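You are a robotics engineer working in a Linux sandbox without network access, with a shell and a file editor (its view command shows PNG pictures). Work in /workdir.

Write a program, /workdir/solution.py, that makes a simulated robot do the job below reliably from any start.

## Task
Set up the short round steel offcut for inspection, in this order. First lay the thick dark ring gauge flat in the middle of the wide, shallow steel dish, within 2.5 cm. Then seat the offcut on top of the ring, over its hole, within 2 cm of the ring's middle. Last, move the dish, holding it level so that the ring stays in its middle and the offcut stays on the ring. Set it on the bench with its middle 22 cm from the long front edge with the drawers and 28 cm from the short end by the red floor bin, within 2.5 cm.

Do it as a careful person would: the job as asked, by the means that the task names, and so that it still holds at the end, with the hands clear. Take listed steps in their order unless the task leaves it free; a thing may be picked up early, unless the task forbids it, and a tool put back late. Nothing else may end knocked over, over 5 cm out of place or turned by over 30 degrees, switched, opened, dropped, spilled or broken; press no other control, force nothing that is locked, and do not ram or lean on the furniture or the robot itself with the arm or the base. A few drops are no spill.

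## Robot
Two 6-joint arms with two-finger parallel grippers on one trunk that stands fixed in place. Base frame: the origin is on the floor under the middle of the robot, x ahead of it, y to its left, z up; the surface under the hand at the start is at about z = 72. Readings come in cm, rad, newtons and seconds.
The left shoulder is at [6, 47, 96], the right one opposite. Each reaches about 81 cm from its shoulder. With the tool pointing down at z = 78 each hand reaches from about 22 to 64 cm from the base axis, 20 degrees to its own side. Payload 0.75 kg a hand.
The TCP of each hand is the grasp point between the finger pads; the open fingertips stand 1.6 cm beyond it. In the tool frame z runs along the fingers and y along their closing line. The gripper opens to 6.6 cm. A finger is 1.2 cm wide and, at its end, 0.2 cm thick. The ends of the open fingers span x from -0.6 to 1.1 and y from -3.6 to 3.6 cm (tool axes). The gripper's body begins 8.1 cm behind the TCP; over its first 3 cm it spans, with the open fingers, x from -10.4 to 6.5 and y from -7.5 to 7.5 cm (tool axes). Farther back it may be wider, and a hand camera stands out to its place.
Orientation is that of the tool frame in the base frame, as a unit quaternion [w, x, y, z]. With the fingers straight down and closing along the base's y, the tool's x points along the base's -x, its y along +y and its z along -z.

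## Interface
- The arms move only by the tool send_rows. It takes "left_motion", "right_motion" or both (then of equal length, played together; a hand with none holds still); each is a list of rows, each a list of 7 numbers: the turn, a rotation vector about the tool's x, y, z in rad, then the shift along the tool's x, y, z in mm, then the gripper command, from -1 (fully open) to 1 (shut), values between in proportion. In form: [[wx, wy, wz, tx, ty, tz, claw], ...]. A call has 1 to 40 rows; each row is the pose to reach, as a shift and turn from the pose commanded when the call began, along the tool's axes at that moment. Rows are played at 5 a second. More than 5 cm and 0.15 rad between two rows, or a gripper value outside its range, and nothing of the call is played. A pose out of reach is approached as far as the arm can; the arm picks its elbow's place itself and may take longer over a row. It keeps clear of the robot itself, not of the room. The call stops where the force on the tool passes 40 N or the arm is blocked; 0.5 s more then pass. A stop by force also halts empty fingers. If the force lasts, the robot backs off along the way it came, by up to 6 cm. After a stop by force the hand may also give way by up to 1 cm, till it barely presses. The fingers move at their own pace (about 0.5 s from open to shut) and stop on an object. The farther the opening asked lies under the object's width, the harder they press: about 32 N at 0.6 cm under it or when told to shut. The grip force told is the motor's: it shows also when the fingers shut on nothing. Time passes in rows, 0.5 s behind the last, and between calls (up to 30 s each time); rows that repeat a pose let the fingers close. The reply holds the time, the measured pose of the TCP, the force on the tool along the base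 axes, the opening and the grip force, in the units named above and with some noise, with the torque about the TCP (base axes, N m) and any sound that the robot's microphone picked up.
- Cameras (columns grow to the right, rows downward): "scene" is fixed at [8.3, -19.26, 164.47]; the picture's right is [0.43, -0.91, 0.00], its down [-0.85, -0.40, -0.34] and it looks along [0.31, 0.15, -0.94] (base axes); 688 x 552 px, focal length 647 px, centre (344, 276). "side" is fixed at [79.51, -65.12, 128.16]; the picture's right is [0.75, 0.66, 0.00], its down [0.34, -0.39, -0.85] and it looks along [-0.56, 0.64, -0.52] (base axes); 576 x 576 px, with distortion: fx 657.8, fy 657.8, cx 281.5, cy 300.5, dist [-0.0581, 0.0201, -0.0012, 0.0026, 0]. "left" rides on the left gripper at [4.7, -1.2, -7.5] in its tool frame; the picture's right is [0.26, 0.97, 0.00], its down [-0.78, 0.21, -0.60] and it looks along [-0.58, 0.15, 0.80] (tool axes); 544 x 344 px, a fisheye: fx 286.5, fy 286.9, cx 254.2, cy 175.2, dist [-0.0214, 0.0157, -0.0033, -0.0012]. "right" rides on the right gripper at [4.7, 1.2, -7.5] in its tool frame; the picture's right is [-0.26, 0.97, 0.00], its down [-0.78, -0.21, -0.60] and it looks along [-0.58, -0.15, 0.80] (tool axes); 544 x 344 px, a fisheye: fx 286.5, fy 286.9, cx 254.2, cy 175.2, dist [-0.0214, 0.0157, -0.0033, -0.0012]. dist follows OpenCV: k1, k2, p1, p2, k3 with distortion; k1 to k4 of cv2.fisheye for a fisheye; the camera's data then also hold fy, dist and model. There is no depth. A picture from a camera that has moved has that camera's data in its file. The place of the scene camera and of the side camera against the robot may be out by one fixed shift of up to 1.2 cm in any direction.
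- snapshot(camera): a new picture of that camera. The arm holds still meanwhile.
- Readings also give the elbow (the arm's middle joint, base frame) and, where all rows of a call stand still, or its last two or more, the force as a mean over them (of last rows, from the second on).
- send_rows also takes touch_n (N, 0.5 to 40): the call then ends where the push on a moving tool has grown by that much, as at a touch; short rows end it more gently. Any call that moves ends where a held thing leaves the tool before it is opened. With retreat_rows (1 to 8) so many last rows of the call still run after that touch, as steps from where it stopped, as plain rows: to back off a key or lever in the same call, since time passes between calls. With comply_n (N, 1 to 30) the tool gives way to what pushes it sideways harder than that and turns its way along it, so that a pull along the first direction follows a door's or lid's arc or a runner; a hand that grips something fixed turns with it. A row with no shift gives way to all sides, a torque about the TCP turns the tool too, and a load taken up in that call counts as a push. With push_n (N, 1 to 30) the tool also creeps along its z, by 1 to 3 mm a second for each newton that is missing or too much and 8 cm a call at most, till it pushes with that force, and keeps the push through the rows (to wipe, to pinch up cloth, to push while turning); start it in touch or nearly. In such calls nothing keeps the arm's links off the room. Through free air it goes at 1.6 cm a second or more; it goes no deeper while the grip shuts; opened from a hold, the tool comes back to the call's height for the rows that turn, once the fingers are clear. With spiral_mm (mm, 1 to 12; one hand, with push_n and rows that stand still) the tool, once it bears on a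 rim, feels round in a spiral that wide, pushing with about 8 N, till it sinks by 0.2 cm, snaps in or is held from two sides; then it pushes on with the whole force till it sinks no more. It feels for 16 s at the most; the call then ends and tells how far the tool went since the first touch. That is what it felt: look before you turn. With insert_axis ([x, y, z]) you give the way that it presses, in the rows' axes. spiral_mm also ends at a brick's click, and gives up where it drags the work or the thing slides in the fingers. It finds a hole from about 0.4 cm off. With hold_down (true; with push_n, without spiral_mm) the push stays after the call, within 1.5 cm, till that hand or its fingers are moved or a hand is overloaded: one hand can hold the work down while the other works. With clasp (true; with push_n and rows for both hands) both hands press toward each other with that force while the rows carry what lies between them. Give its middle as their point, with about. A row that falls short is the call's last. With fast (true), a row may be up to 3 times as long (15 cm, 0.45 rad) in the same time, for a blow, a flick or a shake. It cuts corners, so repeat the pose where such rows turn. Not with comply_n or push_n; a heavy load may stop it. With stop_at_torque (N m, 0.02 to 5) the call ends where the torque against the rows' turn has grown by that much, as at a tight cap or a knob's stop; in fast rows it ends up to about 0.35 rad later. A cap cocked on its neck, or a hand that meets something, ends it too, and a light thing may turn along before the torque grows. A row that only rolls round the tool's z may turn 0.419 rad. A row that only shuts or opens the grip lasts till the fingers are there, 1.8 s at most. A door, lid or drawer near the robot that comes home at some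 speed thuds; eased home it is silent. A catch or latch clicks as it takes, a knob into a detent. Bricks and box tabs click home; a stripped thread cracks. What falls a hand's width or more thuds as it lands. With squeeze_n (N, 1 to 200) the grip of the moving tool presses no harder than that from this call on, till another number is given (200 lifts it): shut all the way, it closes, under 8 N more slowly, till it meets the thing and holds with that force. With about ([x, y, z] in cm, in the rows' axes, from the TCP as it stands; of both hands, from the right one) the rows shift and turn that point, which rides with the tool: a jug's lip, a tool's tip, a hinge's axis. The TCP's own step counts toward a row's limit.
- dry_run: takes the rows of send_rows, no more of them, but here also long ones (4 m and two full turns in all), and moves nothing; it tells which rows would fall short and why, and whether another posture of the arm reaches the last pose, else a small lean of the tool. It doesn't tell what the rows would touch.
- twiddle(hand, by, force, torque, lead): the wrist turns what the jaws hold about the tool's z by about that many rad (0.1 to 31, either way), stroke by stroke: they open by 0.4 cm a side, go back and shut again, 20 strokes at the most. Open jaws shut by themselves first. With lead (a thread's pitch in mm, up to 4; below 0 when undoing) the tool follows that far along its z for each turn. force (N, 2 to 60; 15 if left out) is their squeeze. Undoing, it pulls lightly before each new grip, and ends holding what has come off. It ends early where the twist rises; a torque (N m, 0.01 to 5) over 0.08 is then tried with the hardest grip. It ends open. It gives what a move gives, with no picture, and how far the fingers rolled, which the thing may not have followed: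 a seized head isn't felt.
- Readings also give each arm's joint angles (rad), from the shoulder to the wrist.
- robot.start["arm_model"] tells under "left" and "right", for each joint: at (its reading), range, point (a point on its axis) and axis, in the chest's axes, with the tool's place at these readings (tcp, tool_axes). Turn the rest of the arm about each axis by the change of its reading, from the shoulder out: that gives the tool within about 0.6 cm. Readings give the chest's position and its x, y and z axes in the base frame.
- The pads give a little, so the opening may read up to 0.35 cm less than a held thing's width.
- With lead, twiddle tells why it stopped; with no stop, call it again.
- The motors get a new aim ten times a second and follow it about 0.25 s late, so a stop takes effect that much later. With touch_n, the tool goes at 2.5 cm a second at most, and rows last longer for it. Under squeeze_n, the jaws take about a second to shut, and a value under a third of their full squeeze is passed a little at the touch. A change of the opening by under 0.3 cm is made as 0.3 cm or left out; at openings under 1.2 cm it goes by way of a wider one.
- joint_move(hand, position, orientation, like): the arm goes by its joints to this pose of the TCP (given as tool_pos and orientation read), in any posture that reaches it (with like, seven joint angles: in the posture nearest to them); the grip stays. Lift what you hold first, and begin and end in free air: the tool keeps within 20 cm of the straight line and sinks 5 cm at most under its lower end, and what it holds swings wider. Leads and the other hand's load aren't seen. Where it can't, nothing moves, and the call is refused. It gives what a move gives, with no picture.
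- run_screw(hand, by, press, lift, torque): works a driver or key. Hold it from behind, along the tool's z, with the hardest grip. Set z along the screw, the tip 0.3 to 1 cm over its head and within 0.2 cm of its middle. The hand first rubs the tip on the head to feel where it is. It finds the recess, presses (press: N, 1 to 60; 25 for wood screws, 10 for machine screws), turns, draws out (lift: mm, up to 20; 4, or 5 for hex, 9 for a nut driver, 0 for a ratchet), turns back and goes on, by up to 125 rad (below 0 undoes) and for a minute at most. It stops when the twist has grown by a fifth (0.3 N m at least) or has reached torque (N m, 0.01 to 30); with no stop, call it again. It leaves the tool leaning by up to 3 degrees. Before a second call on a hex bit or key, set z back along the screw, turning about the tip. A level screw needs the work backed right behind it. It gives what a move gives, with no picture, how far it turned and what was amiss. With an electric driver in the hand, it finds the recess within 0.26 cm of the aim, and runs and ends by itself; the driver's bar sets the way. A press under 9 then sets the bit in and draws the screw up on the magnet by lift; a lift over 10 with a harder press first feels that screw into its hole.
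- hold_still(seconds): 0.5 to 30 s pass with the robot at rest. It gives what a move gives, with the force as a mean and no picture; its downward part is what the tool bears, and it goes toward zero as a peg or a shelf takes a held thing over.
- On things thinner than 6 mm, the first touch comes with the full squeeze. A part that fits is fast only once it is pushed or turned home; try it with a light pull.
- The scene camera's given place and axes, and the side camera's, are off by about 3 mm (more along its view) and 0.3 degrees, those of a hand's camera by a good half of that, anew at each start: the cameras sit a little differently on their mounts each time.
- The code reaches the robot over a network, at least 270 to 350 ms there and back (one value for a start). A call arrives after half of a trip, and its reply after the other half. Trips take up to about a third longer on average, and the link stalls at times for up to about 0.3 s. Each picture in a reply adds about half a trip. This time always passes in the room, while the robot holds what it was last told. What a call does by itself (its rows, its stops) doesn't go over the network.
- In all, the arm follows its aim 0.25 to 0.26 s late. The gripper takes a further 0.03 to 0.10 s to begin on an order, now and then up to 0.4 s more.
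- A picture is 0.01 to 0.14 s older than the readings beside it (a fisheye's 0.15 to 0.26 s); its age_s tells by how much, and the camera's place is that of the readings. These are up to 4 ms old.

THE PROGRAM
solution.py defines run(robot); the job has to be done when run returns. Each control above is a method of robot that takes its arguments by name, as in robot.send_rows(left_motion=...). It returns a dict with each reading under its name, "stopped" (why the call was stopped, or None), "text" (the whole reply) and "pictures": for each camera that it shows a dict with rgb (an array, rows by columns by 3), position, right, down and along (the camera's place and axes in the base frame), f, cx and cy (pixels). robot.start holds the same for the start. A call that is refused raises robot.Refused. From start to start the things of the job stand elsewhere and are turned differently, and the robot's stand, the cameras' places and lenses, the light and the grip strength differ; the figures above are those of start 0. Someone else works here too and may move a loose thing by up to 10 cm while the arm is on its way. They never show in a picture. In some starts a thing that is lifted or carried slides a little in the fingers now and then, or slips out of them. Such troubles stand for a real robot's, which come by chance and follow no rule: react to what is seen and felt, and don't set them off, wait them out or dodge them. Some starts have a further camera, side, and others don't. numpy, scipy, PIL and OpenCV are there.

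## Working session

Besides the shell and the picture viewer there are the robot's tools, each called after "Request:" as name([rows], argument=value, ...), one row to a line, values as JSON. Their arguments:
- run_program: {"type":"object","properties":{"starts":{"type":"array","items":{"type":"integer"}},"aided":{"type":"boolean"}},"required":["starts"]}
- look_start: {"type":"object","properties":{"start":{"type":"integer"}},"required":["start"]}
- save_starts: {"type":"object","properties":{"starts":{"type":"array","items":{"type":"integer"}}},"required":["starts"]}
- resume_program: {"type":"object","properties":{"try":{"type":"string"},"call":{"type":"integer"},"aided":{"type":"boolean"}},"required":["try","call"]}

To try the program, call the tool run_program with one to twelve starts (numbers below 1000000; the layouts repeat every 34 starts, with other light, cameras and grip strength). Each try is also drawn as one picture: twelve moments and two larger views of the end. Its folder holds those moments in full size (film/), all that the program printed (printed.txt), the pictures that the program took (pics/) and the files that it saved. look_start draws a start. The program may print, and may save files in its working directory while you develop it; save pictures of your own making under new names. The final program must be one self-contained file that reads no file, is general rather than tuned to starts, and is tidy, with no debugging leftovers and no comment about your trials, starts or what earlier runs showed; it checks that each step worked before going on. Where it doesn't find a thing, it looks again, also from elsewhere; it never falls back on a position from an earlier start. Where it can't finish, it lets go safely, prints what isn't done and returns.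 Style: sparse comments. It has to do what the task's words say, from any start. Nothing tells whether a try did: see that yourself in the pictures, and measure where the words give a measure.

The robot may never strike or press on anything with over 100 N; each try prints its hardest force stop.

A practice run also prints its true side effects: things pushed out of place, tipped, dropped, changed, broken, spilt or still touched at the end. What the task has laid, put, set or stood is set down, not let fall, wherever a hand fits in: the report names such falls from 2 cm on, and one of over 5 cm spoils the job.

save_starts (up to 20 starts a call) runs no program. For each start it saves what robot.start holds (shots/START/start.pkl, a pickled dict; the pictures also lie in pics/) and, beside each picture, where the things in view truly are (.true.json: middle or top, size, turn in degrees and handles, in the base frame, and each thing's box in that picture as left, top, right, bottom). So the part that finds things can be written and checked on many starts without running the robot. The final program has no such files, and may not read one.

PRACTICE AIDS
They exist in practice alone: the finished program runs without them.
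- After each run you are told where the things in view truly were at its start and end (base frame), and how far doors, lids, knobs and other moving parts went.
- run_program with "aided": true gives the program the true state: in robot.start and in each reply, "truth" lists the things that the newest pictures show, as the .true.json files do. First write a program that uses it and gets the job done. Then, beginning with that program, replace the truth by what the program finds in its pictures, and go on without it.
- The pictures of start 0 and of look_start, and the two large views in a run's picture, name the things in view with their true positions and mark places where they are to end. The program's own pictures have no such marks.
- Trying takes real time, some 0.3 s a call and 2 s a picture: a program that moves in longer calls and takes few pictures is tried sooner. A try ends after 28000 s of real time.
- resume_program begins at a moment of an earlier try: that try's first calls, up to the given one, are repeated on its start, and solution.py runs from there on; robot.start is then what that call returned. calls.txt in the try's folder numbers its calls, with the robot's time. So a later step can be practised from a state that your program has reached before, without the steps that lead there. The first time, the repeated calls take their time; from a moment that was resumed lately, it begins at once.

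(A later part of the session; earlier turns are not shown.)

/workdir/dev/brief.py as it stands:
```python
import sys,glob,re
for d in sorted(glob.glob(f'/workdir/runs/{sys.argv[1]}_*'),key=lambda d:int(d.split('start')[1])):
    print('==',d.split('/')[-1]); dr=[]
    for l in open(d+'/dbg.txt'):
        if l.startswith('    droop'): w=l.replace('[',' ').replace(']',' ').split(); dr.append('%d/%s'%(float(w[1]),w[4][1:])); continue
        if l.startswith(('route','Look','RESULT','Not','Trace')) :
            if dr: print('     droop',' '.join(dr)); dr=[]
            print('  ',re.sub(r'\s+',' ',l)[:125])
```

Request:
run_program(starts=[11,12,15,16,17,18,19,20,21,22,23,27], aided=true)

```text
start 11: the program ran to its end; ended at 230 s after 112 calls; force stops 0; side effects: none; picture: runs/017_start11/film.png
truly, at the start (base frame, cm): thread ring gauge middle [52.2, -19.9, 73.2], turned -156.0 degrees; steel parts dish middle [30.6, -34.1, 74.1], turned -138.0 degrees; steel offcut middle [33.6, -8.2, 72.7], turned 40.0 degrees; left bench drawer middle [37.5, -10.0, 60.3], slid to 0.0 (shut 0.0, open 38.0); bolt middle [54.0, -13.2, 72.9], turned 180.0 degrees; outfeed switch middle [66.6, -34.0, 79.7], turned to 0.0 degrees (shut 0.0, open 60.0); green start button middle [66.6, -41.0, 79.1], slid to -0.0 (shut 0.0, open 0.4); infeed switch middle [66.6, -27.0, 79.7], turned to 0.0 degrees (shut 0.0, open 60.0); bronze drive nut middle [70.0, -2.0, 74.0], turned -160.0 degrees; black stop button middle [66.6, -47.5, 79.1], slid to -0.0 (shut 0.0, open 0.4)
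truly, at the end (base frame, cm): thread ring gauge middle [41.8, 11.3, 74.6], turned 156.0 degrees; steel parts dish middle [41.9, 11.5, 74.1], turned 176.0 degrees; steel offcut middle [41.9, 12.0, 76.5], turned -34.0 degrees; steel bench top top [54.0, -60.0, 72.0], turned -180.0 degrees; outfeed switch middle [66.6, -34.0, 79.7], turned to 0.0 degrees (shut 0.0, open 60.0)
truly, parts that move: left bench drawer slides from 0 (shut) to 380 (open) mm: 0 at the start, 0 to 0 on the way, 0 at the end; outfeed switch turns from 0 (shut) to 60 (open) degrees: 0 at the start, 0 to 0 on the way, 0 at the end; green start button slides from 0 (shut) to 4 (open) mm: -0 at the start, -0 to -0 on the way, -0 at the end; infeed switch turns from 0 (shut) to 60 (open) degrees: 0 at the start, 0 to 0 on the way, 0 at the end; black stop button slides from 0 (shut) to 4 (open) mm: -0 at the start, -0 to -0 on the way, -0 at the end; red emergency stop slides from 0 (shut) to 6 (open) mm: 0 at the start, 0 to 0 on the way, 0 at the end; blue reset button slides from 0 (shut) to 4 (open) mm: -0 at the start, -0 to -0 on the way, -0 at the end; yellow zero button slides from 0 (shut) to 4 (open) mm: -0 at the start, -0 to -0 on the way, -0 at the end
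Done.
RESULT ring 0.2 offcut 0.7 tilt 0 goal 1.0 most dish tilt 2

start 12: the program ran to its end; ended at 224 s after 108 calls; force stops 0; side effects: none; picture: runs/017_start12/film.png
truly, at the start (base frame, cm): thread ring gauge middle [35.2, -30.2, 73.2], turned -90.0 degrees; steel parts dish middle [42.8, -44.7, 74.1], turned -61.0 degrees; steel offcut middle [40.2, -24.7, 72.7], turned 23.0 degrees; steel bench top top [49.0, -65.0, 72.0], turned 180.0 degrees; outfeed switch middle [61.6, -39.0, 79.7], turned to 0.0 degrees (shut 0.0, open 60.0); bolt middle [49.0, -22.2, 72.9], turned 180.0 degrees; green start button middle [61.6, -46.0, 79.1], slid to -0.0 (shut 0.0, open 0.4); infeed switch middle [61.6, -32.0, 79.7], turned to 0.0 degrees (shut 0.0, open 60.0); black stop button middle [61.6, -52.5, 79.1], slid to -0.0 (shut 0.0, open 0.4); blue reset button middle [61.6, -59.0, 79.1], slid to -0.0 (shut 0.0, open 0.4); bronze drive nut middle [65.0, -7.0, 74.0], turned -160.0 degrees; bronze drive nut middle [66.0, 2.0, 74.0], turned -140.0 degrees; work lamp switch middle [71.5, -39.0, 79.7], turned to 60.0 degrees (shut 0.0, open 60.0); white jog dies button middle [71.5, -46.0, 79.1], slid to -0.0 (shut 0.0, open 0.4); red emergency stop middle [63.0, -66.3, 80.9], slid to 0.0 (shut 0.0, open 0.6); coolant pump switch middle [71.5, -32.0, 79.7], turned to 60.0 degrees (shut 0.0, open 60.0)
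truly, at the end (base frame, cm): thread ring gauge middle [35.6, 7.6, 74.6], turned -120.0 degrees; steel parts dish middle [35.8, 7.1, 74.1], turned -64.0 degrees; steel offcut middle [35.4, 8.3, 76.5], turned -9.0 degrees; steel bench top top [49.0, -65.0, 72.0], turned 180.0 degrees; blue reset button middle [61.6, -59.0, 79.1], slid to -0.0 (shut 0.0, open 0.4); red emergency stop middle [63.0, -66.3, 80.9], slid to 0.0 (shut 0.0, open 0.6); black stop button middle [61.6, -52.5, 79.1], slid to -0.0 (shut 0.0, open 0.4); green start button middle [61.6, -46.0, 79.1], slid to -0.0 (shut 0.0, open 0.4); outfeed switch middle [61.6, -39.0, 79.7], turned to 0.0 degrees (shut 0.0, open 60.0); yellow zero button middle [71.5, -59.0, 79.1], slid to -0.0 (shut 0.0, open 0.4); grey jog pusher button middle [71.5, -52.5, 79.1], slid to -0.0 (shut 0.0, open 0.4); white jog dies button middle [71.5, -46.0, 79.1], slid to -0.0 (shut 0.0, open 0.4); infeed switch middle [61.6, -32.0, 79.7], turned to 0.0 degrees (shut 0.0, open 60.0)
truly, parts that move: outfeed switch turns from 0 (shut) to 60 (open) degrees: 0 at the start, 0 to 0 on the way, 0 at the end; green start button slides from 0 (shut) to 4 (open) mm: -0 at the start, -0 to -0 on the way, -0 at the end; infeed switch turns from 0 (shut) to 60 (open) degrees: 0 at the start, 0 to 0 on the way, 0 at the end; black stop button slides from 0 (shut) to 4 (open) mm: -0 at the start, -0 to -0 on the way, -0 at the end; blue reset button slides from 0 (shut) to 4 (open) mm: -0 at the start, -0 to -0 on the way, -0 at the end; work lamp switch turns from 0 (shut) to 60 (open) degrees: 60 at the start, 60 to 60 on the way, 60 at the end; white jog dies button slides from 0 (shut) to 4 (open) mm: -0 at the start, -0 to -0 on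 the way, -0 at the end; red emergency stop slides from 0 (shut) to 6 (open) mm: 0 at the start, 0 to 0 on the way, 0 at the end
Done.
RESULT ring 0.5 offcut 0.7 tilt 0 goal 0.2 most dish tilt 5

start 15: the program ran to its end; ended at 267 s after 140 calls; force stops 0; side effects: none; picture: runs/017_start15/film.png
truly, at the start (base frame, cm): thread ring gauge middle [36.3, -16.4, 73.2], turned 71.0 degrees; steel parts dish middle [38.4, -34.5, 74.1], turned -91.0 degrees; steel offcut middle [29.3, -6.3, 72.7], turned -44.0 degrees; left bench drawer middle [37.5, -5.0, 60.3], slid to 0.0 (shut 0.0, open 38.0); bolt middle [54.0, -8.1, 72.9], turned 180.0 degrees; outfeed switch middle [66.6, -29.0, 79.7], turned to 0.0 degrees (shut 0.0, open 60.0); green start button middle [66.6, -36.0, 79.1], slid to -0.0 (shut 0.0, open 0.4); black stop button middle [66.6, -42.5, 79.1], slid to -0.0 (shut 0.0, open 0.4); infeed switch middle [66.6, -22.0, 79.7], turned to 0.0 degrees (shut 0.0, open 60.0); blue reset button middle [66.6, -49.0, 79.1], slid to -0.0 (shut 0.0, open 0.4); red emergency stop middle [68.0, -56.3, 80.9], slid to 0.0 (shut 0.0, open 0.6)
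truly, at the end (base frame, cm): thread ring gauge middle [41.3, 16.5, 74.6], turned 40.0 degrees; steel parts dish middle [41.2, 16.5, 74.1], turned -100.0 degrees; steel offcut middle [41.1, 17.5, 76.5], turned -91.0 degrees; steel bench top top [54.0, -55.0, 72.0], turned -180.0 degrees; red emergency stop middle [68.0, -56.3, 80.9], slid to 0.0 (shut 0.0, open 0.6); blue reset button middle [66.6, -49.0, 79.1], slid to -0.0 (shut 0.0, open 0.4); black stop button middle [66.6, -42.5, 79.1], slid to -0.0 (shut 0.0, open 0.4); green start button middle [66.6, -36.0, 79.1], slid to -0.0 (shut 0.0, open 0.4)
truly, parts that move: left bench drawer slides from 0 (shut) to 380 (open) mm: 0 at the start, 0 to 0 on the way, 0 at the end; outfeed switch turns from 0 (shut) to 60 (open) degrees: 0 at the start, 0 to 0 on the way, 0 at the end; green start button slides from 0 (shut) to 4 (open) mm: -0 at the start, -0 to -0 on the way, -0 at the end; black stop button slides from 0 (shut) to 4 (open) mm: -0 at the start, -0 to -0 on the way, -0 at the end; infeed switch turns from 0 (shut) to 60 (open) degrees: 0 at the start, 0 to 0 on the way, 0 at the end; blue reset button slides from 0 (shut) to 4 (open) mm: -0 at the start, -0 to -0 on the way, -0 at the end; red emergency stop slides from 0 (shut) to 6 (open) mm: 0 at the start, 0 to 0 on the way, 0 at the end; coolant pump switch turns from 0 (shut) to 60 (open) degrees: 60 at the start, 60 to 60 on the way, 60 at the end
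Done.
RESULT ring 0.1 offcut 1.0 tilt 0 goal 0.5 most dish tilt 4

start 16: the program ran to its end; ended at 599 s after 306 calls; force stops 0; side effects: none; picture: runs/017_start16/film.png
truly, at the start (base frame, cm): thread ring gauge middle [24.5, -12.4, 73.2], turned -177.0 degrees; steel parts dish middle [40.0, -38.2, 74.1], turned -36.0 degrees; steel offcut middle [29.3, -5.1, 72.7], turned 84.0 degrees; bolt middle [46.9, -7.0, 72.9], turned 180.0 degrees; outfeed switch middle [66.6, -39.0, 79.7], turned to 0.0 degrees (shut 0.0, open 60.0); left bench drawer middle [37.5, -15.0, 60.3], slid to 0.0 (shut 0.0, open 38.0); green start button middle [66.6, -46.0, 79.1], slid to -0.0 (shut 0.0, open 0.4); infeed switch middle [66.6, -32.0, 79.7], turned to 0.0 degrees (shut 0.0, open 60.0); black stop button middle [66.6, -52.5, 79.1], slid to -0.0 (shut 0.0, open 0.4); blue reset button middle [66.6, -59.0, 79.1], slid to -0.0 (shut 0.0, open 0.4)
truly, at the end (base frame, cm): thread ring gauge middle [41.8, 6.9, 74.6], turned -171.0 degrees; steel parts dish middle [41.4, 7.0, 74.1], turned -44.0 degrees; steel offcut middle [41.4, 7.6, 76.5], turned 40.0 degrees; steel bench top top [54.0, -65.0, 72.0], turned -180.0 degrees; blue reset button middle [66.6, -59.0, 79.1], slid to -0.0 (shut 0.0, open 0.4); black stop button middle [66.6, -52.5, 79.1], slid to -0.0 (shut 0.0, open 0.4); green start button middle [66.6, -46.0, 79.1], slid to -0.0 (shut 0.0, open 0.4); outfeed switch middle [66.6, -39.0, 79.7], turned to 0.0 degrees (shut 0.0, open 60.0)
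truly, parts that move: outfeed switch turns from 0 (shut) to 60 (open) degrees: 0 at the start, 0 to 0 on the way, 0 at the end; left bench drawer slides from 0 (shut) to 380 (open) mm: 0 at the start, 0 to 0 on the way, 0 at the end; green start button slides from 0 (shut) to 4 (open) mm: -0 at the start, -0 to -0 on the way, -0 at the end; infeed switch turns from 0 (shut) to 60 (open) degrees: 0 at the start, 0 to 0 on the way, 0 at the end; black stop button slides from 0 (shut) to 4 (open) mm: -0 at the start, -0 to -0 on the way, -0 at the end; blue reset button slides from 0 (shut) to 4 (open) mm: -0 at the start, -0 to -0 on the way, -0 at the end; red emergency stop slides from 0 (shut) to 6 (open) mm: 0 at the start, 0 to 0 on the way, 0 at the end; yellow zero button slides from 0 (shut) to 4 (open) mm: -0 at the start, -0 to -0 on the way, -0 at the end
Looking again: the ring doesn't get to its place.
Looking again: the ring doesn't get to its place.
Looking again: the dish has shifted in the fingers.
Looking again: the dish has shifted in the fingers.
Done.
RESULT ring 0.4 offcut 0.8 tilt 0 goal 0.4 most dish tilt 6

start 17: the program ran to its end; ended at 253 s after 125 calls; force stops 0; side effects: none; picture: runs/017_start17/film.png
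truly, at the start (base frame, cm): thread ring gauge middle [44.5, -8.3, 73.2], turned -12.0 degrees; steel parts dish middle [56.2, -25.1, 74.1], turned 103.0 degrees; steel offcut middle [29.7, -12.7, 72.7], turned -42.0 degrees; steel bench top top [59.0, -65.0, 72.0], turned 180.0 degrees; infeed switch middle [71.6, -32.0, 79.7], turned to 0.0 degrees (shut 0.0, open 60.0); outfeed switch middle [71.6, -39.0, 79.7], turned to 0.0 degrees (shut 0.0, open 60.0); green start button middle [71.6, -46.0, 79.1], slid to -0.0 (shut 0.0, open 0.4); black stop button middle [71.6, -52.5, 79.1], slid to -0.0 (shut 0.0, open 0.4); bolt middle [59.0, 2.3, 72.9], turned 180.0 degrees; left bench drawer middle [42.5, -15.0, 60.3], slid to 0.0 (shut 0.0, open 38.0); blue reset button middle [71.6, -59.0, 79.1], slid to -0.0 (shut 0.0, open 0.4); coolant pump switch middle [81.5, -32.0, 79.7], turned to 60.0 degrees (shut 0.0, open 60.0); work lamp switch middle [81.5, -39.0, 79.7], turned to 60.0 degrees (shut 0.0, open 60.0); white jog dies button middle [81.5, -46.0, 79.1], slid to -0.0 (shut 0.0, open 0.4); bronze drive nut middle [76.0, -15.0, 74.0], turned 180.0 degrees
truly, at the end (base frame, cm): thread ring gauge middle [46.8, 7.1, 74.6], turned -31.0 degrees; steel parts dish middle [46.4, 6.7, 74.1], turned 119.0 degrees; steel offcut middle [46.5, 8.1, 76.5], turned -14.0 degrees; steel bench top top [59.0, -65.0, 72.0], turned 180.0 degrees; blue reset button middle [71.6, -59.0, 79.1], slid to -0.0 (shut 0.0, open 0.4); black stop button middle [71.6, -52.5, 79.1], slid to -0.0 (shut 0.0, open 0.4); red emergency stop middle [73.0, -66.3, 80.9], slid to 0.0 (shut 0.0, open 0.6); green start button middle [71.6, -46.0, 79.1], slid to -0.0 (shut 0.0, open 0.4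); outfeed switch middle [71.6, -39.0, 79.7], turned to 0.0 degrees (shut 0.0, open 60.0)
truly, parts that move: infeed switch turns from 0 (shut) to 60 (open) degrees: 0 at the start, 0 to 0 on the way, 0 at the end; outfeed switch turns from 0 (shut) to 60 (open) degrees: 0 at the start, 0 to 0 on the way, 0 at the end; green start button slides from 0 (shut) to 4 (open) mm: -0 at the start, -0 to -0 on the way, -0 at the end; black stop button slides from 0 (shut) to 4 (open) mm: -0 at the start, -0 to -0 on the way, -0 at the end; left bench drawer slides from 0 (shut) to 380 (open) mm: 0 at the start, 0 to 0 on the way, 0 at the end; blue reset button slides from 0 (shut) to 4 (open) mm: -0 at the start, -0 to -0 on the way, -0 at the end; coolant pump switch turns from 0 (shut) to 60 (open) degrees: 60 at the start, 60 to 60 on the way, 60 at the end; work lamp switch turns from 0 (shut) to 60 (open) degrees: 60 at the start, 60 to 60 on the way, 60 at the end
Looking again: the ring is not where it was.
Done.
RESULT ring 0.6 offcut 1.0 tilt 0 goal 0.5 most dish tilt 7

start 18: the program ran to its end; ended at 268 s after 127 calls; force stops 0; side effects: none; picture: runs/017_start18/film.png
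truly, at the start (base frame, cm): thread ring gauge middle [33.6, -13.2, 73.2], turned 101.0 degrees; steel parts dish middle [47.5, -47.3, 74.1], turned -104.0 degrees; steel offcut middle [37.8, -23.0, 72.7], turned 61.0 degrees; steel bench top top [49.0, -60.0, 72.0], turned -180.0 degrees; bolt middle [49.0, -21.0, 72.9], turned 180.0 degrees; outfeed switch middle [61.6, -34.0, 79.7], turned to 0.0 degrees (shut 0.0, open 60.0); bronze drive nut middle [65.0, -2.0, 74.0], turned -160.0 degrees; green start button middle [61.6, -41.0, 79.1], slid to -0.0 (shut 0.0, open 0.4); infeed switch middle [61.6, -27.0, 79.7], turned to 0.0 degrees (shut 0.0, open 60.0); black stop button middle [61.6, -47.5, 79.1], slid to -0.0 (shut 0.0, open 0.4); bronze drive nut middle [66.0, -10.0, 74.0], turned 180.0 degrees; bronze drive nut middle [66.0, 7.0, 74.0], turned -140.0 degrees; blue reset button middle [61.6, -54.0, 79.1], slid to -0.0 (shut 0.0, open 0.4)
truly, at the end (base frame, cm): thread ring gauge middle [37.0, 11.9, 74.6], turned 38.0 degrees; steel parts dish middle [36.8, 12.2, 74.1], turned -103.0 degrees; steel offcut middle [37.2, 12.7, 76.5], turned 22.0 degrees; steel bench top top [49.0, -60.0, 72.0], turned -180.0 degrees; red emergency stop middle [63.0, -61.3, 80.9], slid to 0.0 (shut 0.0, open 0.6); blue reset button middle [61.6, -54.0, 79.1], slid to -0.0 (shut 0.0, open 0.4); black stop button middle [61.6, -47.5, 79.1], slid to -0.0 (shut 0.0, open 0.4); green start button middle [61.6, -41.0, 79.1], slid to -0.0 (shut 0.0, open 0.4); yellow zero button middle [71.5, -54.0, 79.1], slid to -0.0 (shut 0.0, open 0.4); outfeed switch middle [61.6, -34.0, 79.7], turned to 0.0 degrees (shut 0.0, open 60.0); grey jog pusher button middle [71.5, -47.5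, 79.1], slid to -0.0 (shut 0.0, open 0.4); gauge jaw middle [73.0, -76.0, 76.1], slid to 0.0 (shut 0.0, open 10.0); white jog dies button middle [71.5, -41.0, 79.1], slid to -0.0 (shut 0.0, open 0.4)
truly, parts that move: outfeed switch turns from 0 (shut) to 60 (open) degrees: 0 at the start, 0 to 0 on the way, 0 at the end; green start button slides from 0 (shut) to 4 (open) mm: -0 at the start, -0 to -0 on the way, -0 at the end; infeed switch turns from 0 (shut) to 60 (open) degrees: 0 at the start, 0 to 0 on the way, 0 at the end; black stop button slides from 0 (shut) to 4 (open) mm: -0 at the start, -0 to -0 on the way, -0 at the end; blue reset button slides from 0 (shut) to 4 (open) mm: -0 at the start, -0 to -0 on the way, -0 at the end; red emergency stop slides from 0 (shut) to 6 (open) mm: 0 at the start, 0 to 0 on the way, 0 at the end; yellow zero button slides from 0 (shut) to 4 (open) mm: -0 at the start, -0 to -0 on the way, -0 at the end; grey jog pusher button slides from 0 (shut) to 4 (open) mm: -0 at the start, -0 to -0 on the way, -0 at the end
Looking again: the right arm stopped in row 8 (right hand): the held thing left the tool; the commanded pose is now the measured one.
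Looking again: the dish has shifted in the fingers.
Done.
RESULT ring 0.4 offcut 0.8 tilt 0 goal 0.8 most dish tilt 6

start 19: the program ran to its end; ended at 284 s after 141 calls; force stops 0; side effects: none; picture: runs/017_start19/film.png
truly, at the start (base frame, cm): thread ring gauge middle [49.0, -7.9, 73.2], turned 77.0 degrees; steel parts dish middle [50.8, -32.3, 74.1], turned -166.0 degrees; steel offcut middle [36.5, -24.2, 72.7], turned 54.0 degrees; steel bench top top [54.0, -60.0, 72.0], turned -180.0 degrees; green start button middle [66.6, -41.0, 79.1], slid to -0.0 (shut 0.0, open 0.4); outfeed switch middle [66.6, -34.0, 79.7], turned to 0.0 degrees (shut 0.0, open 60.0); black stop button middle [66.6, -47.5, 79.1], slid to -0.0 (shut 0.0, open 0.4); infeed switch middle [66.6, -27.0, 79.7], turned to 0.0 degrees (shut 0.0, open 60.0); blue reset button middle [66.6, -54.0, 79.1], slid to -0.0 (shut 0.0, open 0.4); red emergency stop middle [68.0, -61.3, 80.9], slid to 0.0 (shut 0.0, open 0.6)
truly, at the end (base frame, cm): thread ring gauge middle [41.2, 12.2, 74.6], turned 98.0 degrees; steel parts dish middle [40.9, 12.3, 74.1], turned -162.0 degrees; steel offcut middle [41.1, 13.1, 76.5], turned 38.0 degrees; steel bench top top [54.0, -60.0, 72.0], turned -180.0 degrees; blue reset button middle [66.6, -54.0, 79.1], slid to -0.0 (shut 0.0, open 0.4); black stop button middle [66.6, -47.5, 79.1], slid to -0.0 (shut 0.0, open 0.4); green start button middle [66.6, -41.0, 79.1], slid to -0.0 (shut 0.0, open 0.4)
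truly, parts that move: green start button slides from 0 (shut) to 4 (open) mm: -0 at the start, -0 to -0 on the way, -0 at the end; outfeed switch turns from 0 (shut) to 60 (open) degrees: 0 at the start, 0 to 0 on the way, 0 at the end; black stop button slides from 0 (shut) to 4 (open) mm: -0 at the start, -0 to -0 on the way, -0 at the end; infeed switch turns from 0 (shut) to 60 (open) degrees: 0 at the start, 0 to 0 on the way, 0 at the end; blue reset button slides from 0 (shut) to 4 (open) mm: -0 at the start, -0 to -0 on the way, -0 at the end; red emergency stop slides from 0 (shut) to 6 (open) mm: 0 at the start, 0 to 0 on the way, 0 at the end; yellow zero button slides from 0 (shut) to 4 (open) mm: -0 at the start, -0 to -0 on the way, -0 at the end; left bench drawer slides from 0 (shut) to 380 (open) mm: 0 at the start, 0 to 0 on the way, 0 at the end
Looking again: the right arm stopped in row 8 (right hand): the held thing left the tool; the commanded pose is now the measured one.
Done.
RESULT ring 0.3 offcut 0.9 tilt 0 goal 0.3 most dish tilt 2

start 20: the program ran to its end; ended at 243 s after 120 calls; force stops 0; side effects: none; picture: runs/017_start20/film.png
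truly, at the start (base frame, cm): thread ring gauge middle [30.2, -22.7, 73.2], turned 37.0 degrees; steel parts dish middle [43.5, -44.4, 74.1], turned -77.0 degrees; steel offcut middle [26.3, -37.7, 72.7], turned 158.0 degrees; steel bench top top [54.0, -60.0, 72.0], turned -180.0 degrees; bolt middle [54.0, -20.1, 72.9], turned 180.0 degrees
truly, at the end (base frame, cm): thread ring gauge middle [41.9, 12.6, 74.6], turned -7.0 degrees; steel parts dish middle [41.8, 12.9, 74.1], turned -82.0 degrees; steel offcut middle [41.8, 13.3, 76.5], turned 131.0 degrees; steel bench top top [54.0, -60.0, 72.0], turned -180.0 degrees; blue reset button middle [66.6, -54.0, 79.1], slid to -0.0 (shut 0.0, open 0.4); black stop button middle [66.6, -47.5, 79.1], slid to -0.0 (shut 0.0, open 0.4); green start button middle [66.6, -41.0, 79.1], slid to -0.0 (shut 0.0, open 0.4); outfeed switch middle [66.6, -34.0, 79.7], turned to 0.0 degrees (shut 0.0, open 60.0); grey jog pusher button middle [76.5, -47.5, 79.1], slid to -0.0 (shut 0.0, open 0.4)
truly, parts that move: red emergency stop slides from 0 (shut) to 6 (open) mm: 0 at the start, 0 to 0 on the way, 0 at the end; blue reset button slides from 0 (shut) to 4 (open) mm: -0 at the start, -0 to -0 on the way, -0 at the end; black stop button slides from 0 (shut) to 4 (open) mm: -0 at the start, -0 to -0 on the way, -0 at the end; green start button slides from 0 (shut) to 4 (open) mm: -0 at the start, -0 to -0 on the way, -0 at the end; outfeed switch turns from 0 (shut) to 60 (open) degrees: 0 at the start, 0 to 0 on the way, 0 at the end; yellow zero button slides from 0 (shut) to 4 (open) mm: -0 at the start, -0 to -0 on the way, -0 at the end; left bench drawer slides from 0 (shut) to 380 (open) mm: 0 at the start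, 0 to 0 on the way, 0 at the end; infeed switch turns from 0 (shut) to 60 (open) degrees: 0 at the start, 0 to 0 on the way, 0 at the end
Done.
RESULT ring 0.3 offcut 0.7 tilt 0 goal 1.2 most dish tilt 6

start 21: the program ran to its end; ended at 265 s after 132 calls; force stops 0; side effects: none; picture: runs/017_start21/film.png
truly, at the start (base frame, cm): thread ring gauge middle [49.3, -16.8, 73.2], turned -131.0 degrees; steel parts dish middle [35.6, -34.6, 74.1], turned -13.0 degrees; steel offcut middle [30.0, -8.5, 72.7], turned 153.0 degrees; steel bench top top [54.0, -60.0, 72.0], turned 180.0 degrees; bolt middle [50.3, -2.0, 72.9], turned 180.0 degrees; left bench drawer middle [37.5, -10.0, 60.3], slid to 0.0 (shut 0.0, open 38.0); green start button middle [66.6, -41.0, 79.1], slid to -0.0 (shut 0.0, open 0.4); outfeed switch middle [66.6, -34.0, 79.7], turned to 0.0 degrees (shut 0.0, open 60.0); black stop button middle [66.6, -47.5, 79.1], slid to -0.0 (shut 0.0, open 0.4); infeed switch middle [66.6, -27.0, 79.7], turned to 0.0 degrees (shut 0.0, open 60.0); blue reset button middle [66.6, -54.0, 79.1], slid to -0.0 (shut 0.0, open 0.4)
truly, at the end (base frame, cm): thread ring gauge middle [41.0, 12.5, 74.6], turned -147.0 degrees; steel parts dish middle [41.1, 12.9, 74.1], turned -21.0 degrees; steel offcut middle [40.8, 13.3, 76.5], turned 110.0 degrees; steel bench top top [54.0, -60.0, 72.0], turned 180.0 degrees; black stop button middle [66.6, -47.5, 79.1], slid to -0.0 (shut 0.0, open 0.4); green start button middle [66.6, -41.0, 79.1], slid to -0.0 (shut 0.0, open 0.4); outfeed switch middle [66.6, -34.0, 79.7], turned to 0.0 degrees (shut 0.0, open 60.0)
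truly, parts that move: left bench drawer slides from 0 (shut) to 380 (open) mm: 0 at the start, 0 to 0 on the way, 0 at the end; green start button slides from 0 (shut) to 4 (open) mm: -0 at the start, -0 to -0 on the way, -0 at the end; outfeed switch turns from 0 (shut) to 60 (open) degrees: 0 at the start, 0 to 0 on the way, 0 at the end; black stop button slides from 0 (shut) to 4 (open) mm: -0 at the start, -0 to -0 on the way, -0 at the end; infeed switch turns from 0 (shut) to 60 (open) degrees: 0 at the start, 0 to 0 on the way, 0 at the end; blue reset button slides from 0 (shut) to 4 (open) mm: -0 at the start, -0 to -0 on the way, -0 at the end; red emergency stop slides from 0 (shut) to 6 (open) mm: 0 at the start, 0 to 0 on the way, 0 at the end; yellow zero button slides from 0 (shut) to 4 (open) mm: -0 at the start, -0 to -0 on the way, -0 at the end
Looking again: the ring is not where it was.
Done.
RESULT ring 0.4 offcut 0.8 tilt 0 goal 0.9 most dish tilt 2

start 22: the program ran to its end; ended at 278 s after 140 calls; force stops 0; side effects: none; picture: runs/017_start22/film.png
truly, at the start (base frame, cm): thread ring gauge middle [55.1, -18.8, 73.2], turned 109.0 degrees; steel parts dish middle [44.6, -33.8, 74.1], turned -104.0 degrees; steel offcut middle [45.8, -18.8, 72.7], turned 133.0 degrees; steel bench top top [59.0, -60.0, 72.0], turned -180.0 degrees; bolt middle [59.0, -8.2, 72.9], turned 180.0 degrees
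truly, at the end (base frame, cm): thread ring gauge middle [46.6, 11.8, 74.6], turned 83.0 degrees; steel parts dish middle [46.6, 11.9, 74.1], turned -116.0 degrees; steel offcut middle [46.5, 12.5, 76.5], turned 102.0 degrees; steel bench top top [59.0, -60.0, 72.0], turned -180.0 degrees; blue reset button middle [71.6, -54.0, 79.1], slid to -0.0 (shut 0.0, open 0.4); red emergency stop middle [73.0, -61.3, 80.9], slid to 0.0 (shut 0.0, open 0.6)
truly, parts that move: red emergency stop slides from 0 (shut) to 6 (open) mm: 0 at the start, 0 to 0 on the way, 0 at the end; blue reset button slides from 0 (shut) to 4 (open) mm: -0 at the start, -0 to -0 on the way, -0 at the end; black stop button slides from 0 (shut) to 4 (open) mm: -0 at the start, -0 to -0 on the way, -0 at the end; green start button slides from 0 (shut) to 4 (open) mm: -0 at the start, -0 to -0 on the way, -0 at the end; left bench drawer slides from 0 (shut) to 380 (open) mm: 0 at the start, 0 to 0 on the way, 0 at the end; infeed switch turns from 0 (shut) to 60 (open) degrees: 0 at the start, 0 to 0 on the way, 0 at the end; outfeed switch turns from 0 (shut) to 60 (open) degrees: 0 at the start, 0 to 0 on the way, 0 at the end; coolant pump switch turns from 0 (shut) to 60 (open) degrees: 60 at the start, 60 to 60 on the way, 60 at the end
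Done.
RESULT ring 0.1 offcut 0.7 tilt 0 goal 0.6 most dish tilt 4

start 23: the program ran to its end; ended at 324 s after 155 calls; force stops 0; side effects: none; picture: runs/017_start23/film.png
truly, at the start (base frame, cm): thread ring gauge middle [42.4, -8.2, 73.2], turned -142.0 degrees; steel parts dish middle [50.3, -39.0, 74.1], turned 40.0 degrees; steel offcut middle [38.8, -16.7, 72.7], turned 144.0 degrees; steel bench top top [54.0, -55.0, 72.0], turned -180.0 degrees; bolt middle [54.0, -7.3, 72.9], turned 180.0 degrees; green start button middle [66.6, -36.0, 79.1], slid to -0.0 (shut 0.0, open 0.4); outfeed switch middle [66.6, -29.0, 79.7], turned to 0.0 degrees (shut 0.0, open 60.0); black stop button middle [66.6, -42.5, 79.1], slid to -0.0 (shut 0.0, open 0.4)
truly, at the end (base frame, cm): thread ring gauge middle [41.4, 16.3, 74.6], turned 165.0 degrees; steel parts dish middle [41.1, 16.8, 74.1], turned 25.0 degrees; steel offcut middle [41.4, 17.3, 76.5], turned 98.0 degrees; steel bench top top [54.0, -55.0, 72.0], turned -180.0 degrees; red emergency stop middle [68.0, -56.3, 80.9], slid to 0.0 (shut 0.0, open 0.6); blue reset button middle [66.6, -49.0, 79.1], slid to -0.0 (shut 0.0, open 0.4); black stop button middle [66.6, -42.5, 79.1], slid to -0.0 (shut 0.0, open 0.4); green start button middle [66.6, -36.0, 79.1], slid to -0.0 (shut 0.0, open 0.4)
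truly, parts that move: green start button slides from 0 (shut) to 4 (open) mm: -0 at the start, -0 to -0 on the way, -0 at the end; outfeed switch turns from 0 (shut) to 60 (open) degrees: 0 at the start, 0 to 0 on the way, 0 at the end; black stop button slides from 0 (shut) to 4 (open) mm: -0 at the start, -0 to -0 on the way, -0 at the end; red emergency stop slides from 0 (shut) to 6 (open) mm: 0 at the start, 0 to 0 on the way, 0 at the end; blue reset button slides from 0 (shut) to 4 (open) mm: -0 at the start, -0 to -0 on the way, -0 at the end; left bench drawer slides from 0 (shut) to 380 (open) mm: 0 at the start, 0 to 0 on the way, 0 at the end; yellow zero button slides from 0 (shut) to 4 (open) mm: -0 at the start, -0 to -0 on the way, -0 at the end; infeed switch turns from 0 (shut) to 60 (open) degrees: 0 at the start, 0 to 0 on the way, 0 at the end
Looking again: the ring is not where it was.
Done.
RESULT ring 0.6 offcut 1.0 tilt 0 goal 0.2 most dish tilt 4

start 27: the program ran to its end; ended at 309 s after 148 calls; force stops 0; side effects: none; picture: runs/017_start27/film.png
truly, at the start (base frame, cm): thread ring gauge middle [46.2, 12.0, 73.2], turned 22.0 degrees; steel parts dish middle [42.4, -31.2, 74.1], turned 95.0 degrees; steel offcut middle [23.3, -9.2, 72.7], turned -59.0 degrees; infeed switch middle [66.6, -27.0, 79.7], turned to 0.0 degrees (shut 0.0, open 60.0); bolt middle [54.0, 4.6, 72.9], turned 180.0 degrees; outfeed switch middle [66.6, -34.0, 79.7], turned to 0.0 degrees (shut 0.0, open 60.0); green start button middle [66.6, -41.0, 79.1], slid to -0.0 (shut 0.0, open 0.4); left bench drawer middle [37.5, -10.0, 60.3], slid to 0.0 (shut 0.0, open 38.0); black stop button middle [66.6, -47.5, 79.1], slid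 to -0.0 (shut 0.0, open 0.4); coolant pump switch middle [76.5, -27.0, 79.7], turned to 60.0 degrees (shut 0.0, open 60.0); bronze drive nut middle [71.0, -10.0, 74.0], turned 180.0 degrees; work lamp switch middle [76.5, -34.0, 79.7], turned to 60.0 degrees (shut 0.0, open 60.0); bronze drive nut middle [71.0, 7.0, 74.0], turned -140.0 degrees; bronze drive nut middle [70.0, -2.0, 74.0], turned -160.0 degrees; white jog dies button middle [76.5, -41.0, 79.1], slid to -0.0 (shut 0.0, open 0.4)
truly, at the end (base frame, cm): thread ring gauge middle [41.6, 12.4, 74.6], turned -49.0 degrees; steel parts dish middle [41.1, 12.4, 74.1], turned 89.0 degrees; steel offcut middle [41.3, 13.4, 76.5], turned -31.0 degrees; steel bench top top [54.0, -60.0, 72.0], turned -180.0 degrees; red emergency stop middle [68.0, -61.3, 80.9], slid to 0.0 (shut 0.0, open 0.6); blue reset button middle [66.6, -54.0, 79.1], slid to -0.0 (shut 0.0, open 0.4); black stop button middle [66.6, -47.5, 79.1], slid to -0.0 (shut 0.0, open 0.4); green start button middle [66.6, -41.0, 79.1], slid to -0.0 (shut 0.0, open 0.4); outfeed switch middle [66.6, -34.0, 79.7], turned to 0.0 degrees (shut 0.0, open 60.0); yellow zero button middle [76.5, -54.0, 79.1], slid to -0.0 (shut 0.0, open 0.4)
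truly, parts that move: infeed switch turns from 0 (shut) to 60 (open) degrees: 0 at the start, 0 to 0 on the way, 0 at the end; outfeed switch turns from 0 (shut) to 60 (open) degrees: 0 at the start, 0 to 0 on the way, 0 at the end; green start button slides from 0 (shut) to 4 (open) mm: -0 at the start, -0 to -0 on the way, -0 at the end; left bench drawer slides from 0 (shut) to 380 (open) mm: 0 at the start, 0 to 0 on the way, 0 at the end; black stop button slides from 0 (shut) to 4 (open) mm: -0 at the start, -0 to -0 on the way, -0 at the end; coolant pump switch turns from 0 (shut) to 60 (open) degrees: 60 at the start, 60 to 60 on the way, 60 at the end; work lamp switch turns from 0 (shut) to 60 (open) degrees: 60 at the start, 60 to 60 on the way, 60 at the end; white jog dies button slides from 0 (shut) to 4 (open) mm: -0 at the start, -0 to -0 on the way, -0 at the end
Looking again: the ring is not where it was.
Done.
RESULT ring 0.5 offcut 1.0 tilt 0 goal 0.4 most dish tilt 2
```

```bash
cd /workdir/dev; cp main.py main_v3.py; cat > build.py <<'EOF'
lines=[l for l in open('/workdir/dev/main.py') if 'DEBUG' not in l]
open('/workdir/solution.py','w').write(''.join(lines).rstrip()+'\n')
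EOF
python3 brief.py 017 | grep -v "route .* \(ring\|offcut\)" | cut -c1-110; awk '/^route/{f++} f==1' ../runs/017_start16/dbg.txt | grep -v "news" | cut -c1-150 | sed -n 14,75p
```

```text
== 017_start11
   route right dish [ 31. -34. 72.] [41. 11. 72.] [[12, 0, 18], [-31, 0, 18]] 3.5 
     droop 6/.67 6/.63 7/.57 7/.54 7/.49 7/.52
   RESULT ring 0.2 offcut 0.7 tilt 0 goal 1.0 most dish tilt 2 
== 017_start12
   route right dish [ 43. -43. 72.] [36. 8. 72.] [[-9, 0, 18], [-13, 0, 18]] 4.9 
     droop 8/.63 7/.64 8/.66 8/.58 8/.59 8/.61 8/.61
   RESULT ring 0.5 offcut 0.7 tilt 0 goal 0.2 most dish tilt 5 
== 017_start15
   route right dish [ 38. -34. 72.] [31. 8. 72.] [[7, 0, 18], [6, 0, 18]] 5.8 
     droop 8/.56 8/.54 9/.48 9/.48 9/.43 8/.51
   route left dish [31. 8. 72.] [40. 17. 72.] [[-12, 0, -18], [-11, 0, -18]] 0.3 
     droop -6/.7 -6/.68 -6/.71 -7/.68
   RESULT ring 0.1 offcut 1.0 tilt 0 goal 0.5 most dish tilt 4 
== 017_start16
   Looking again: the ring doesn't get to its place. 
   Looking again: the ring doesn't get to its place. 
   route right dish [ 41. -38. 72.] [42. 8. 72.] [[-15, 0, 18], [-18, 0, 18]] 5.2 
     droop 11/.56 12/.6 20/.24
   Looking again: the dish has shifted in the fingers. 
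   route right dish [ 42. -26. 72.] [42. 8. 72.] [[-14, 0, 18], [-18, 0, 18]] 5.3 
     droop 9/.64 9/.61 19/.35
   Looking again: the dish has shifted in the fingers. 
   route right dish [ 42. -14. 72.] [42. 8. 72.] [[-18, 0, 18], [-18, 0, 18]] 5.4 
     droop 10/.54 10/.54 10/.52 10/.5
   RESULT ring 0.4 offcut 0.8 tilt 0 goal 0.4 most dish tilt 6 
== 017_start17
   Looking again: the ring is not where it was. 
   route right dish [ 55. -25. 72.] [45. 8. 72.] [[-51, 0, 18], [-36, 0, 18]] 5.7 
     droop 9/.56 10/.55 10/.55 10/.52 10/.48
   RESULT ring 0.6 offcut 1.0 tilt 0 goal 0.5 most dish tilt 7 
== 017_start18
   Looking again: the right arm stopped in row 8 (right hand): the held thing left the tool; the commanded pos
   route right dish [ 48. -46. 72.] [36. 13. 72.] [[-29, 0, 18], [-27, 0, 18]] 3.8 
     droop 10/.45 10/.45 11/.49 15/.43 14/.48 14/.48 18/.35
   Looking again: the dish has shifted in the fingers. 
   RESULT ring 0.4 offcut 0.8 tilt 0 goal 0.8 most dish tilt 6 
== 017_start19
   Looking again: the right arm stopped in row 8 (right hand): the held thing left the tool; the commanded pos
   route right dish [ 51. -31. 72.] [42. 13. 72.] [[-25, 0, 18], [-31, 0, 18]] 6.5 
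     droop 2/.82 1/.78 2/.82 2/.82 2/.82 2/.81
   RESULT ring 0.3 offcut 0.9 tilt 0 goal 0.3 most dish tilt 2 
== 017_start20
   route right dish [ 43. -44. 72.] [40. 12. 72.] [[-26, 0, 18], [-30, 0, 18]] 6.4 
     droop 10/.58 10/.59 10/.6 10/.58 10/.56 10/.59 14/.5 14/.54 14/.5
   RESULT ring 0.3 offcut 0.7 tilt 0 goal 1.2 most dish tilt 6 
== 017_start21
   Looking again: the ring is not where it was. 
   route right dish [ 35. -34. 72.] [40. 13. 72.] [[-20, 0, 18], [-30, 0, 18]] 3.0 
     droop 6/.74 6/.73 6/.7 5/.73 5/.72 6/.71 6/.71 6/.69
   RESULT ring 0.4 offcut 0.8 tilt 0 goal 0.9 most dish tilt 2 
== 017_start22
   route right dish [ 44. -34. 72.] [35. 2. 72.] [[3, 0, 18], [14, 0, 18]] 8.2 
     droop 8/.6 8/.58 8/.56 8/.52 8/.53 8/.47
   route left dish [35. 2. 72.] [45. 12. 72.] [[17, 0, -18], [-12, 0, -18]] 5.5 
     droop -5/.65 -6/.65 -6/.52 -6/.54
   RESULT ring 0.1 offcut 0.7 tilt 0 goal 0.6 most dish tilt 4 
== 017_start23
   Looking again: the ring is not where it was. 
   route right dish [ 50. -39. 72.] [31. 8. 72.] [[-20, 0, 18], [-10, 0, 18]] 6.2 
     droop 6/.59 6/.63 8/.58 7/.52 6/.54 7/.48 7/.54
   route left dish [32. 8. 72.] [41. 16. 72.] [[-12, 0, -18], [-26, 0, -18]] 0.5 
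     droop -5/.73 -8/.61 -9/.6 -9/.62 -9/.6
   RESULT ring 0.6 offcut 1.0 tilt 0 goal 0.2 most dish tilt 4 
== 017_start27
   Looking again: the ring is not where it was. 
   route right dish [ 41. -30. 72.] [40. 13. 72.] [[-20, 0, 18], [-30, 0, 18]] 3.4 
     droop 2/.78 3/.8 3/.77 3/.78 3/.82
   RESULT ring 0.5 offcut 1.0 tilt 0 goal 0.4 most dish tilt 2 
  [24 right] 
    reg 44 23 [-2.5 -4.2  7. ] [ 0.72  0.5  -0.71] 
    find ring [ 25.5 -11.9  72. ] -> [ 25.52 -11.93] 0.79 [ 23.8  -11.33] 0.10
  off [-0.15 -0.02 -0.15]
  gripped ring 5.04
  go right [ 25.5 -11.9  75. ] [  1. -10.  -0.] miss [-0.26 -0.57 -0.82] [-0.1 -0.4 -1. ]
  go right [ 25.5 -11.9  75. ] [  1. -10.  -0.] miss [0.05 0.27 0.08] [-0.2 -0.4  0. ]
  [28 right] {'gauge': ([24.6, -12.2, 76.3], 0)}
    reg 60 40 [-2.5 -4.6  6.6] [ 0.78  0.53 -0.71] 
    find ring [ 25.6 -11.7  75.1] -> [ 25.55 -11.79] 0.68 [ 26.31 -12.6 ] 0.04
  slid [ 0.01 -0.11  0.  ] 5.04
  go right [ 34.1 -26.1  75. ] [  8. -10.  -0.] miss [-0.04  0.08  0.05] [ 0.4 -0.2  0.8]
  go right [ 34.1 -26.1  76.9] [ 12. -10.   0.] miss [-0.09 -0.02  0.01] [ 0.2  0.1 -0. ]
  go right [ 41.  -37.7  76.9] [ 15. -10.   0.] miss [-0.17  0.25  0.23] [-0.3  0.2  0.6]
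  go right [ 41.  -37.7  76.9] [ 15. -10.   0.] miss [-0.12  0.01  0.01] [0.1 0.1 0.3]
  [33 right] {'gauge': ([40.4, -37.9, 78.2], 3)}
    reg 58 45 [-4.8 -2.3  6.6] [ 0.82  0.42 -0.14] wide
    find ring [ 41.4 -37.4  77.1] -> [ 41.34 -37.43] 0.77 [ 42.21 -38.15] 0.17
  slid [0.06 0.02 0.01] 5.03
    find dish [ 41.  -37.7  72. ] -> [ 41.01 -37.74] 1.00
  go right [ 41.  -37.7  74.4] [ 15. -10.   0.] miss [ 0.31 -0.14  0.05] [-0.2  0.4  0.1]
  go right [ 41.  -37.7  74.4] [ 15. -10.   0.] miss [-0.24  0.13 -0.01] [ 0.1 -0.7 -0.1]
  [36 right] {'gauge': ([39.9, -38.1, 75.5], 4)}
    reg 35 19 [-4.4 -2.1  7. ] [ 0.79  0.44 -0.12] 
    find ring [ 40.8 -37.6  74.4] -> [ 40.78 -37.61] 0.79 [ 41.57 -38.7 ] 0.18
  slid [-0.02 -0.   -0.  ] 5.03
    find dish [ 41.  -37.7  72. ] -> [ 41.2  -37.78] 0.46
  go right [ 41.2 -37.8  74.4] [ 15. -10.   0.] miss [ 0.23  0.16 -0.03] [-0.2  0.4  0.1]
  go right [ 41.2 -37.8  74.4] [ 15. -10.   0.] miss [-0.18 -0.24 -0.09] [ 0.2 -0.5 -0.2]
  [39 right] {'gauge': ([40.1, -38.5, 75.4], 3)}
    reg 32 17 [-4.4 -2.1  6.9] [ 0.82  0.42 -0.09] 
    find ring [ 41.  -38.   74.3] -> [ 41.01 -38.04] 0.80 [ 41.83 -37.83] 0.23
  slid [ 0.03 -0.    0.01] 5.03
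    find dish [ 41.2 -37.8  72. ] -> [ 40.51 -34.88] 0.44
  go right [ 40.5 -34.9  74.3] [ 15. -10.   0.] miss [0.16 0.04 0.1 ] [-0.1  0.6  0.1]
  go right [ 40.5 -34.9  74.4] [ 15. -10.   0.] miss [ 0.03 -0.11  0.07] [ 0.  -0.3 -0.4]
  [42 right] {'gauge': ([39.7, -35.5, 75.5], 3)}
    reg 33 17 [-4.  -2.1  7. ] [ 0.85  0.38 -0.13] 
    find ring [ 40.5 -35.   74.4] -> [ 40.56 -34.97] 0.72 [ 41.55 -36.01] 0.27
  slid [-0.04  0.03 -0.01] 5.03
    find dish [ 40.5 -34.9  72. ] -> [ 41.03 -37.73] 0.85
  go right [ 41.  -37.7  74.4] [ 15. -10.   0.] miss [-0.18  0.04 -0.41] [ 0.5 -0.2  0.2]
  go right [ 41.  -37.7  74.4] [ 15. -10.   0.] miss [-0.14 -0.07 -0.08] [-0.3 -0.3  0.1]
  go right [ 41.  -37.7  74.4] [ 15. -10.   0.] miss [0.09 0.11 0.07] [ 0.   0.1 -0.2]
  go right [ 41.  -37.7  74.4] [ 15. -10.   0.] miss [0.25 0.04 0.09] [-0.3  0.6  0.5]
  [47 right] {'gauge': ([40.4, -38.2, 75.5], 2)}
    reg 35 19 [-4.6 -2.3  6.9] [ 0.82  0.52 -0.11] 
    find ring [ 41.3 -37.7  74.5] -> [ 41.24 -37.71] 0.83 [ 41.97 -38.62] 0.13
  slid [ 0.08 -0.02  0.01] 5.03
    find dish [ 41.  -37.7  72. ] -> [ 40.58 -34.89] 0.45
  go right [ 40.6 -34.9  74.5] [ 15. -10.   0.] miss [-0.16 -0.02  0.25] [0.1 0.1 0.1]
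  go right [ 40.6 -34.9  74.4] [ 15. -10.   0.] miss [ 0.1   0.23 -0.08] [-0.   0.4 -0.3]
  go right [ 40.6 -34.9  74.4] [ 15. -10.   0.] miss [-0.21 -0.17 -0.05] [-0.  -0.6  0. ]
  [51 right] {'gauge': ([39.5, -35.5, 75.3], 4)}
    reg 30 14 [-4.1 -2.   7. ] [ 0.87  0.4  -0.13] 
    find ring [ 40.4 -35.1  74.3] -> [ 40.41 -35.04] 0.67 [ 41.57 -35.94] 0.28
  slid [-0.06  0.02 -0.01] 5.03
    find dish [ 40.6 -34.9  72. ] -> [ 41.02 -37.74] 0.83
  go right [ 41.  -37.7  74.3] [ 15. -10.   0.] miss [ 0.09 -0.17 -0.16] [ 0.1 -0.1 -0.3]
  go right [ 41.  -37.7  74.4] [ 15. -10.   0.] miss [ 0.1   0.24 -0.06] [0.1 0.2 0.4]
  go right [ 41.  -37.7  74.4] [ 15. -10.   0.] miss [-0.04 -0.1   0.04] [ 0.  -0.1 -0.3]
  go right [ 41.  -37.8  76.9] [ 15. -10.  -0.] miss [-0.08 -0.1   0.06] [-0.4 -0.4 -0.1]
```

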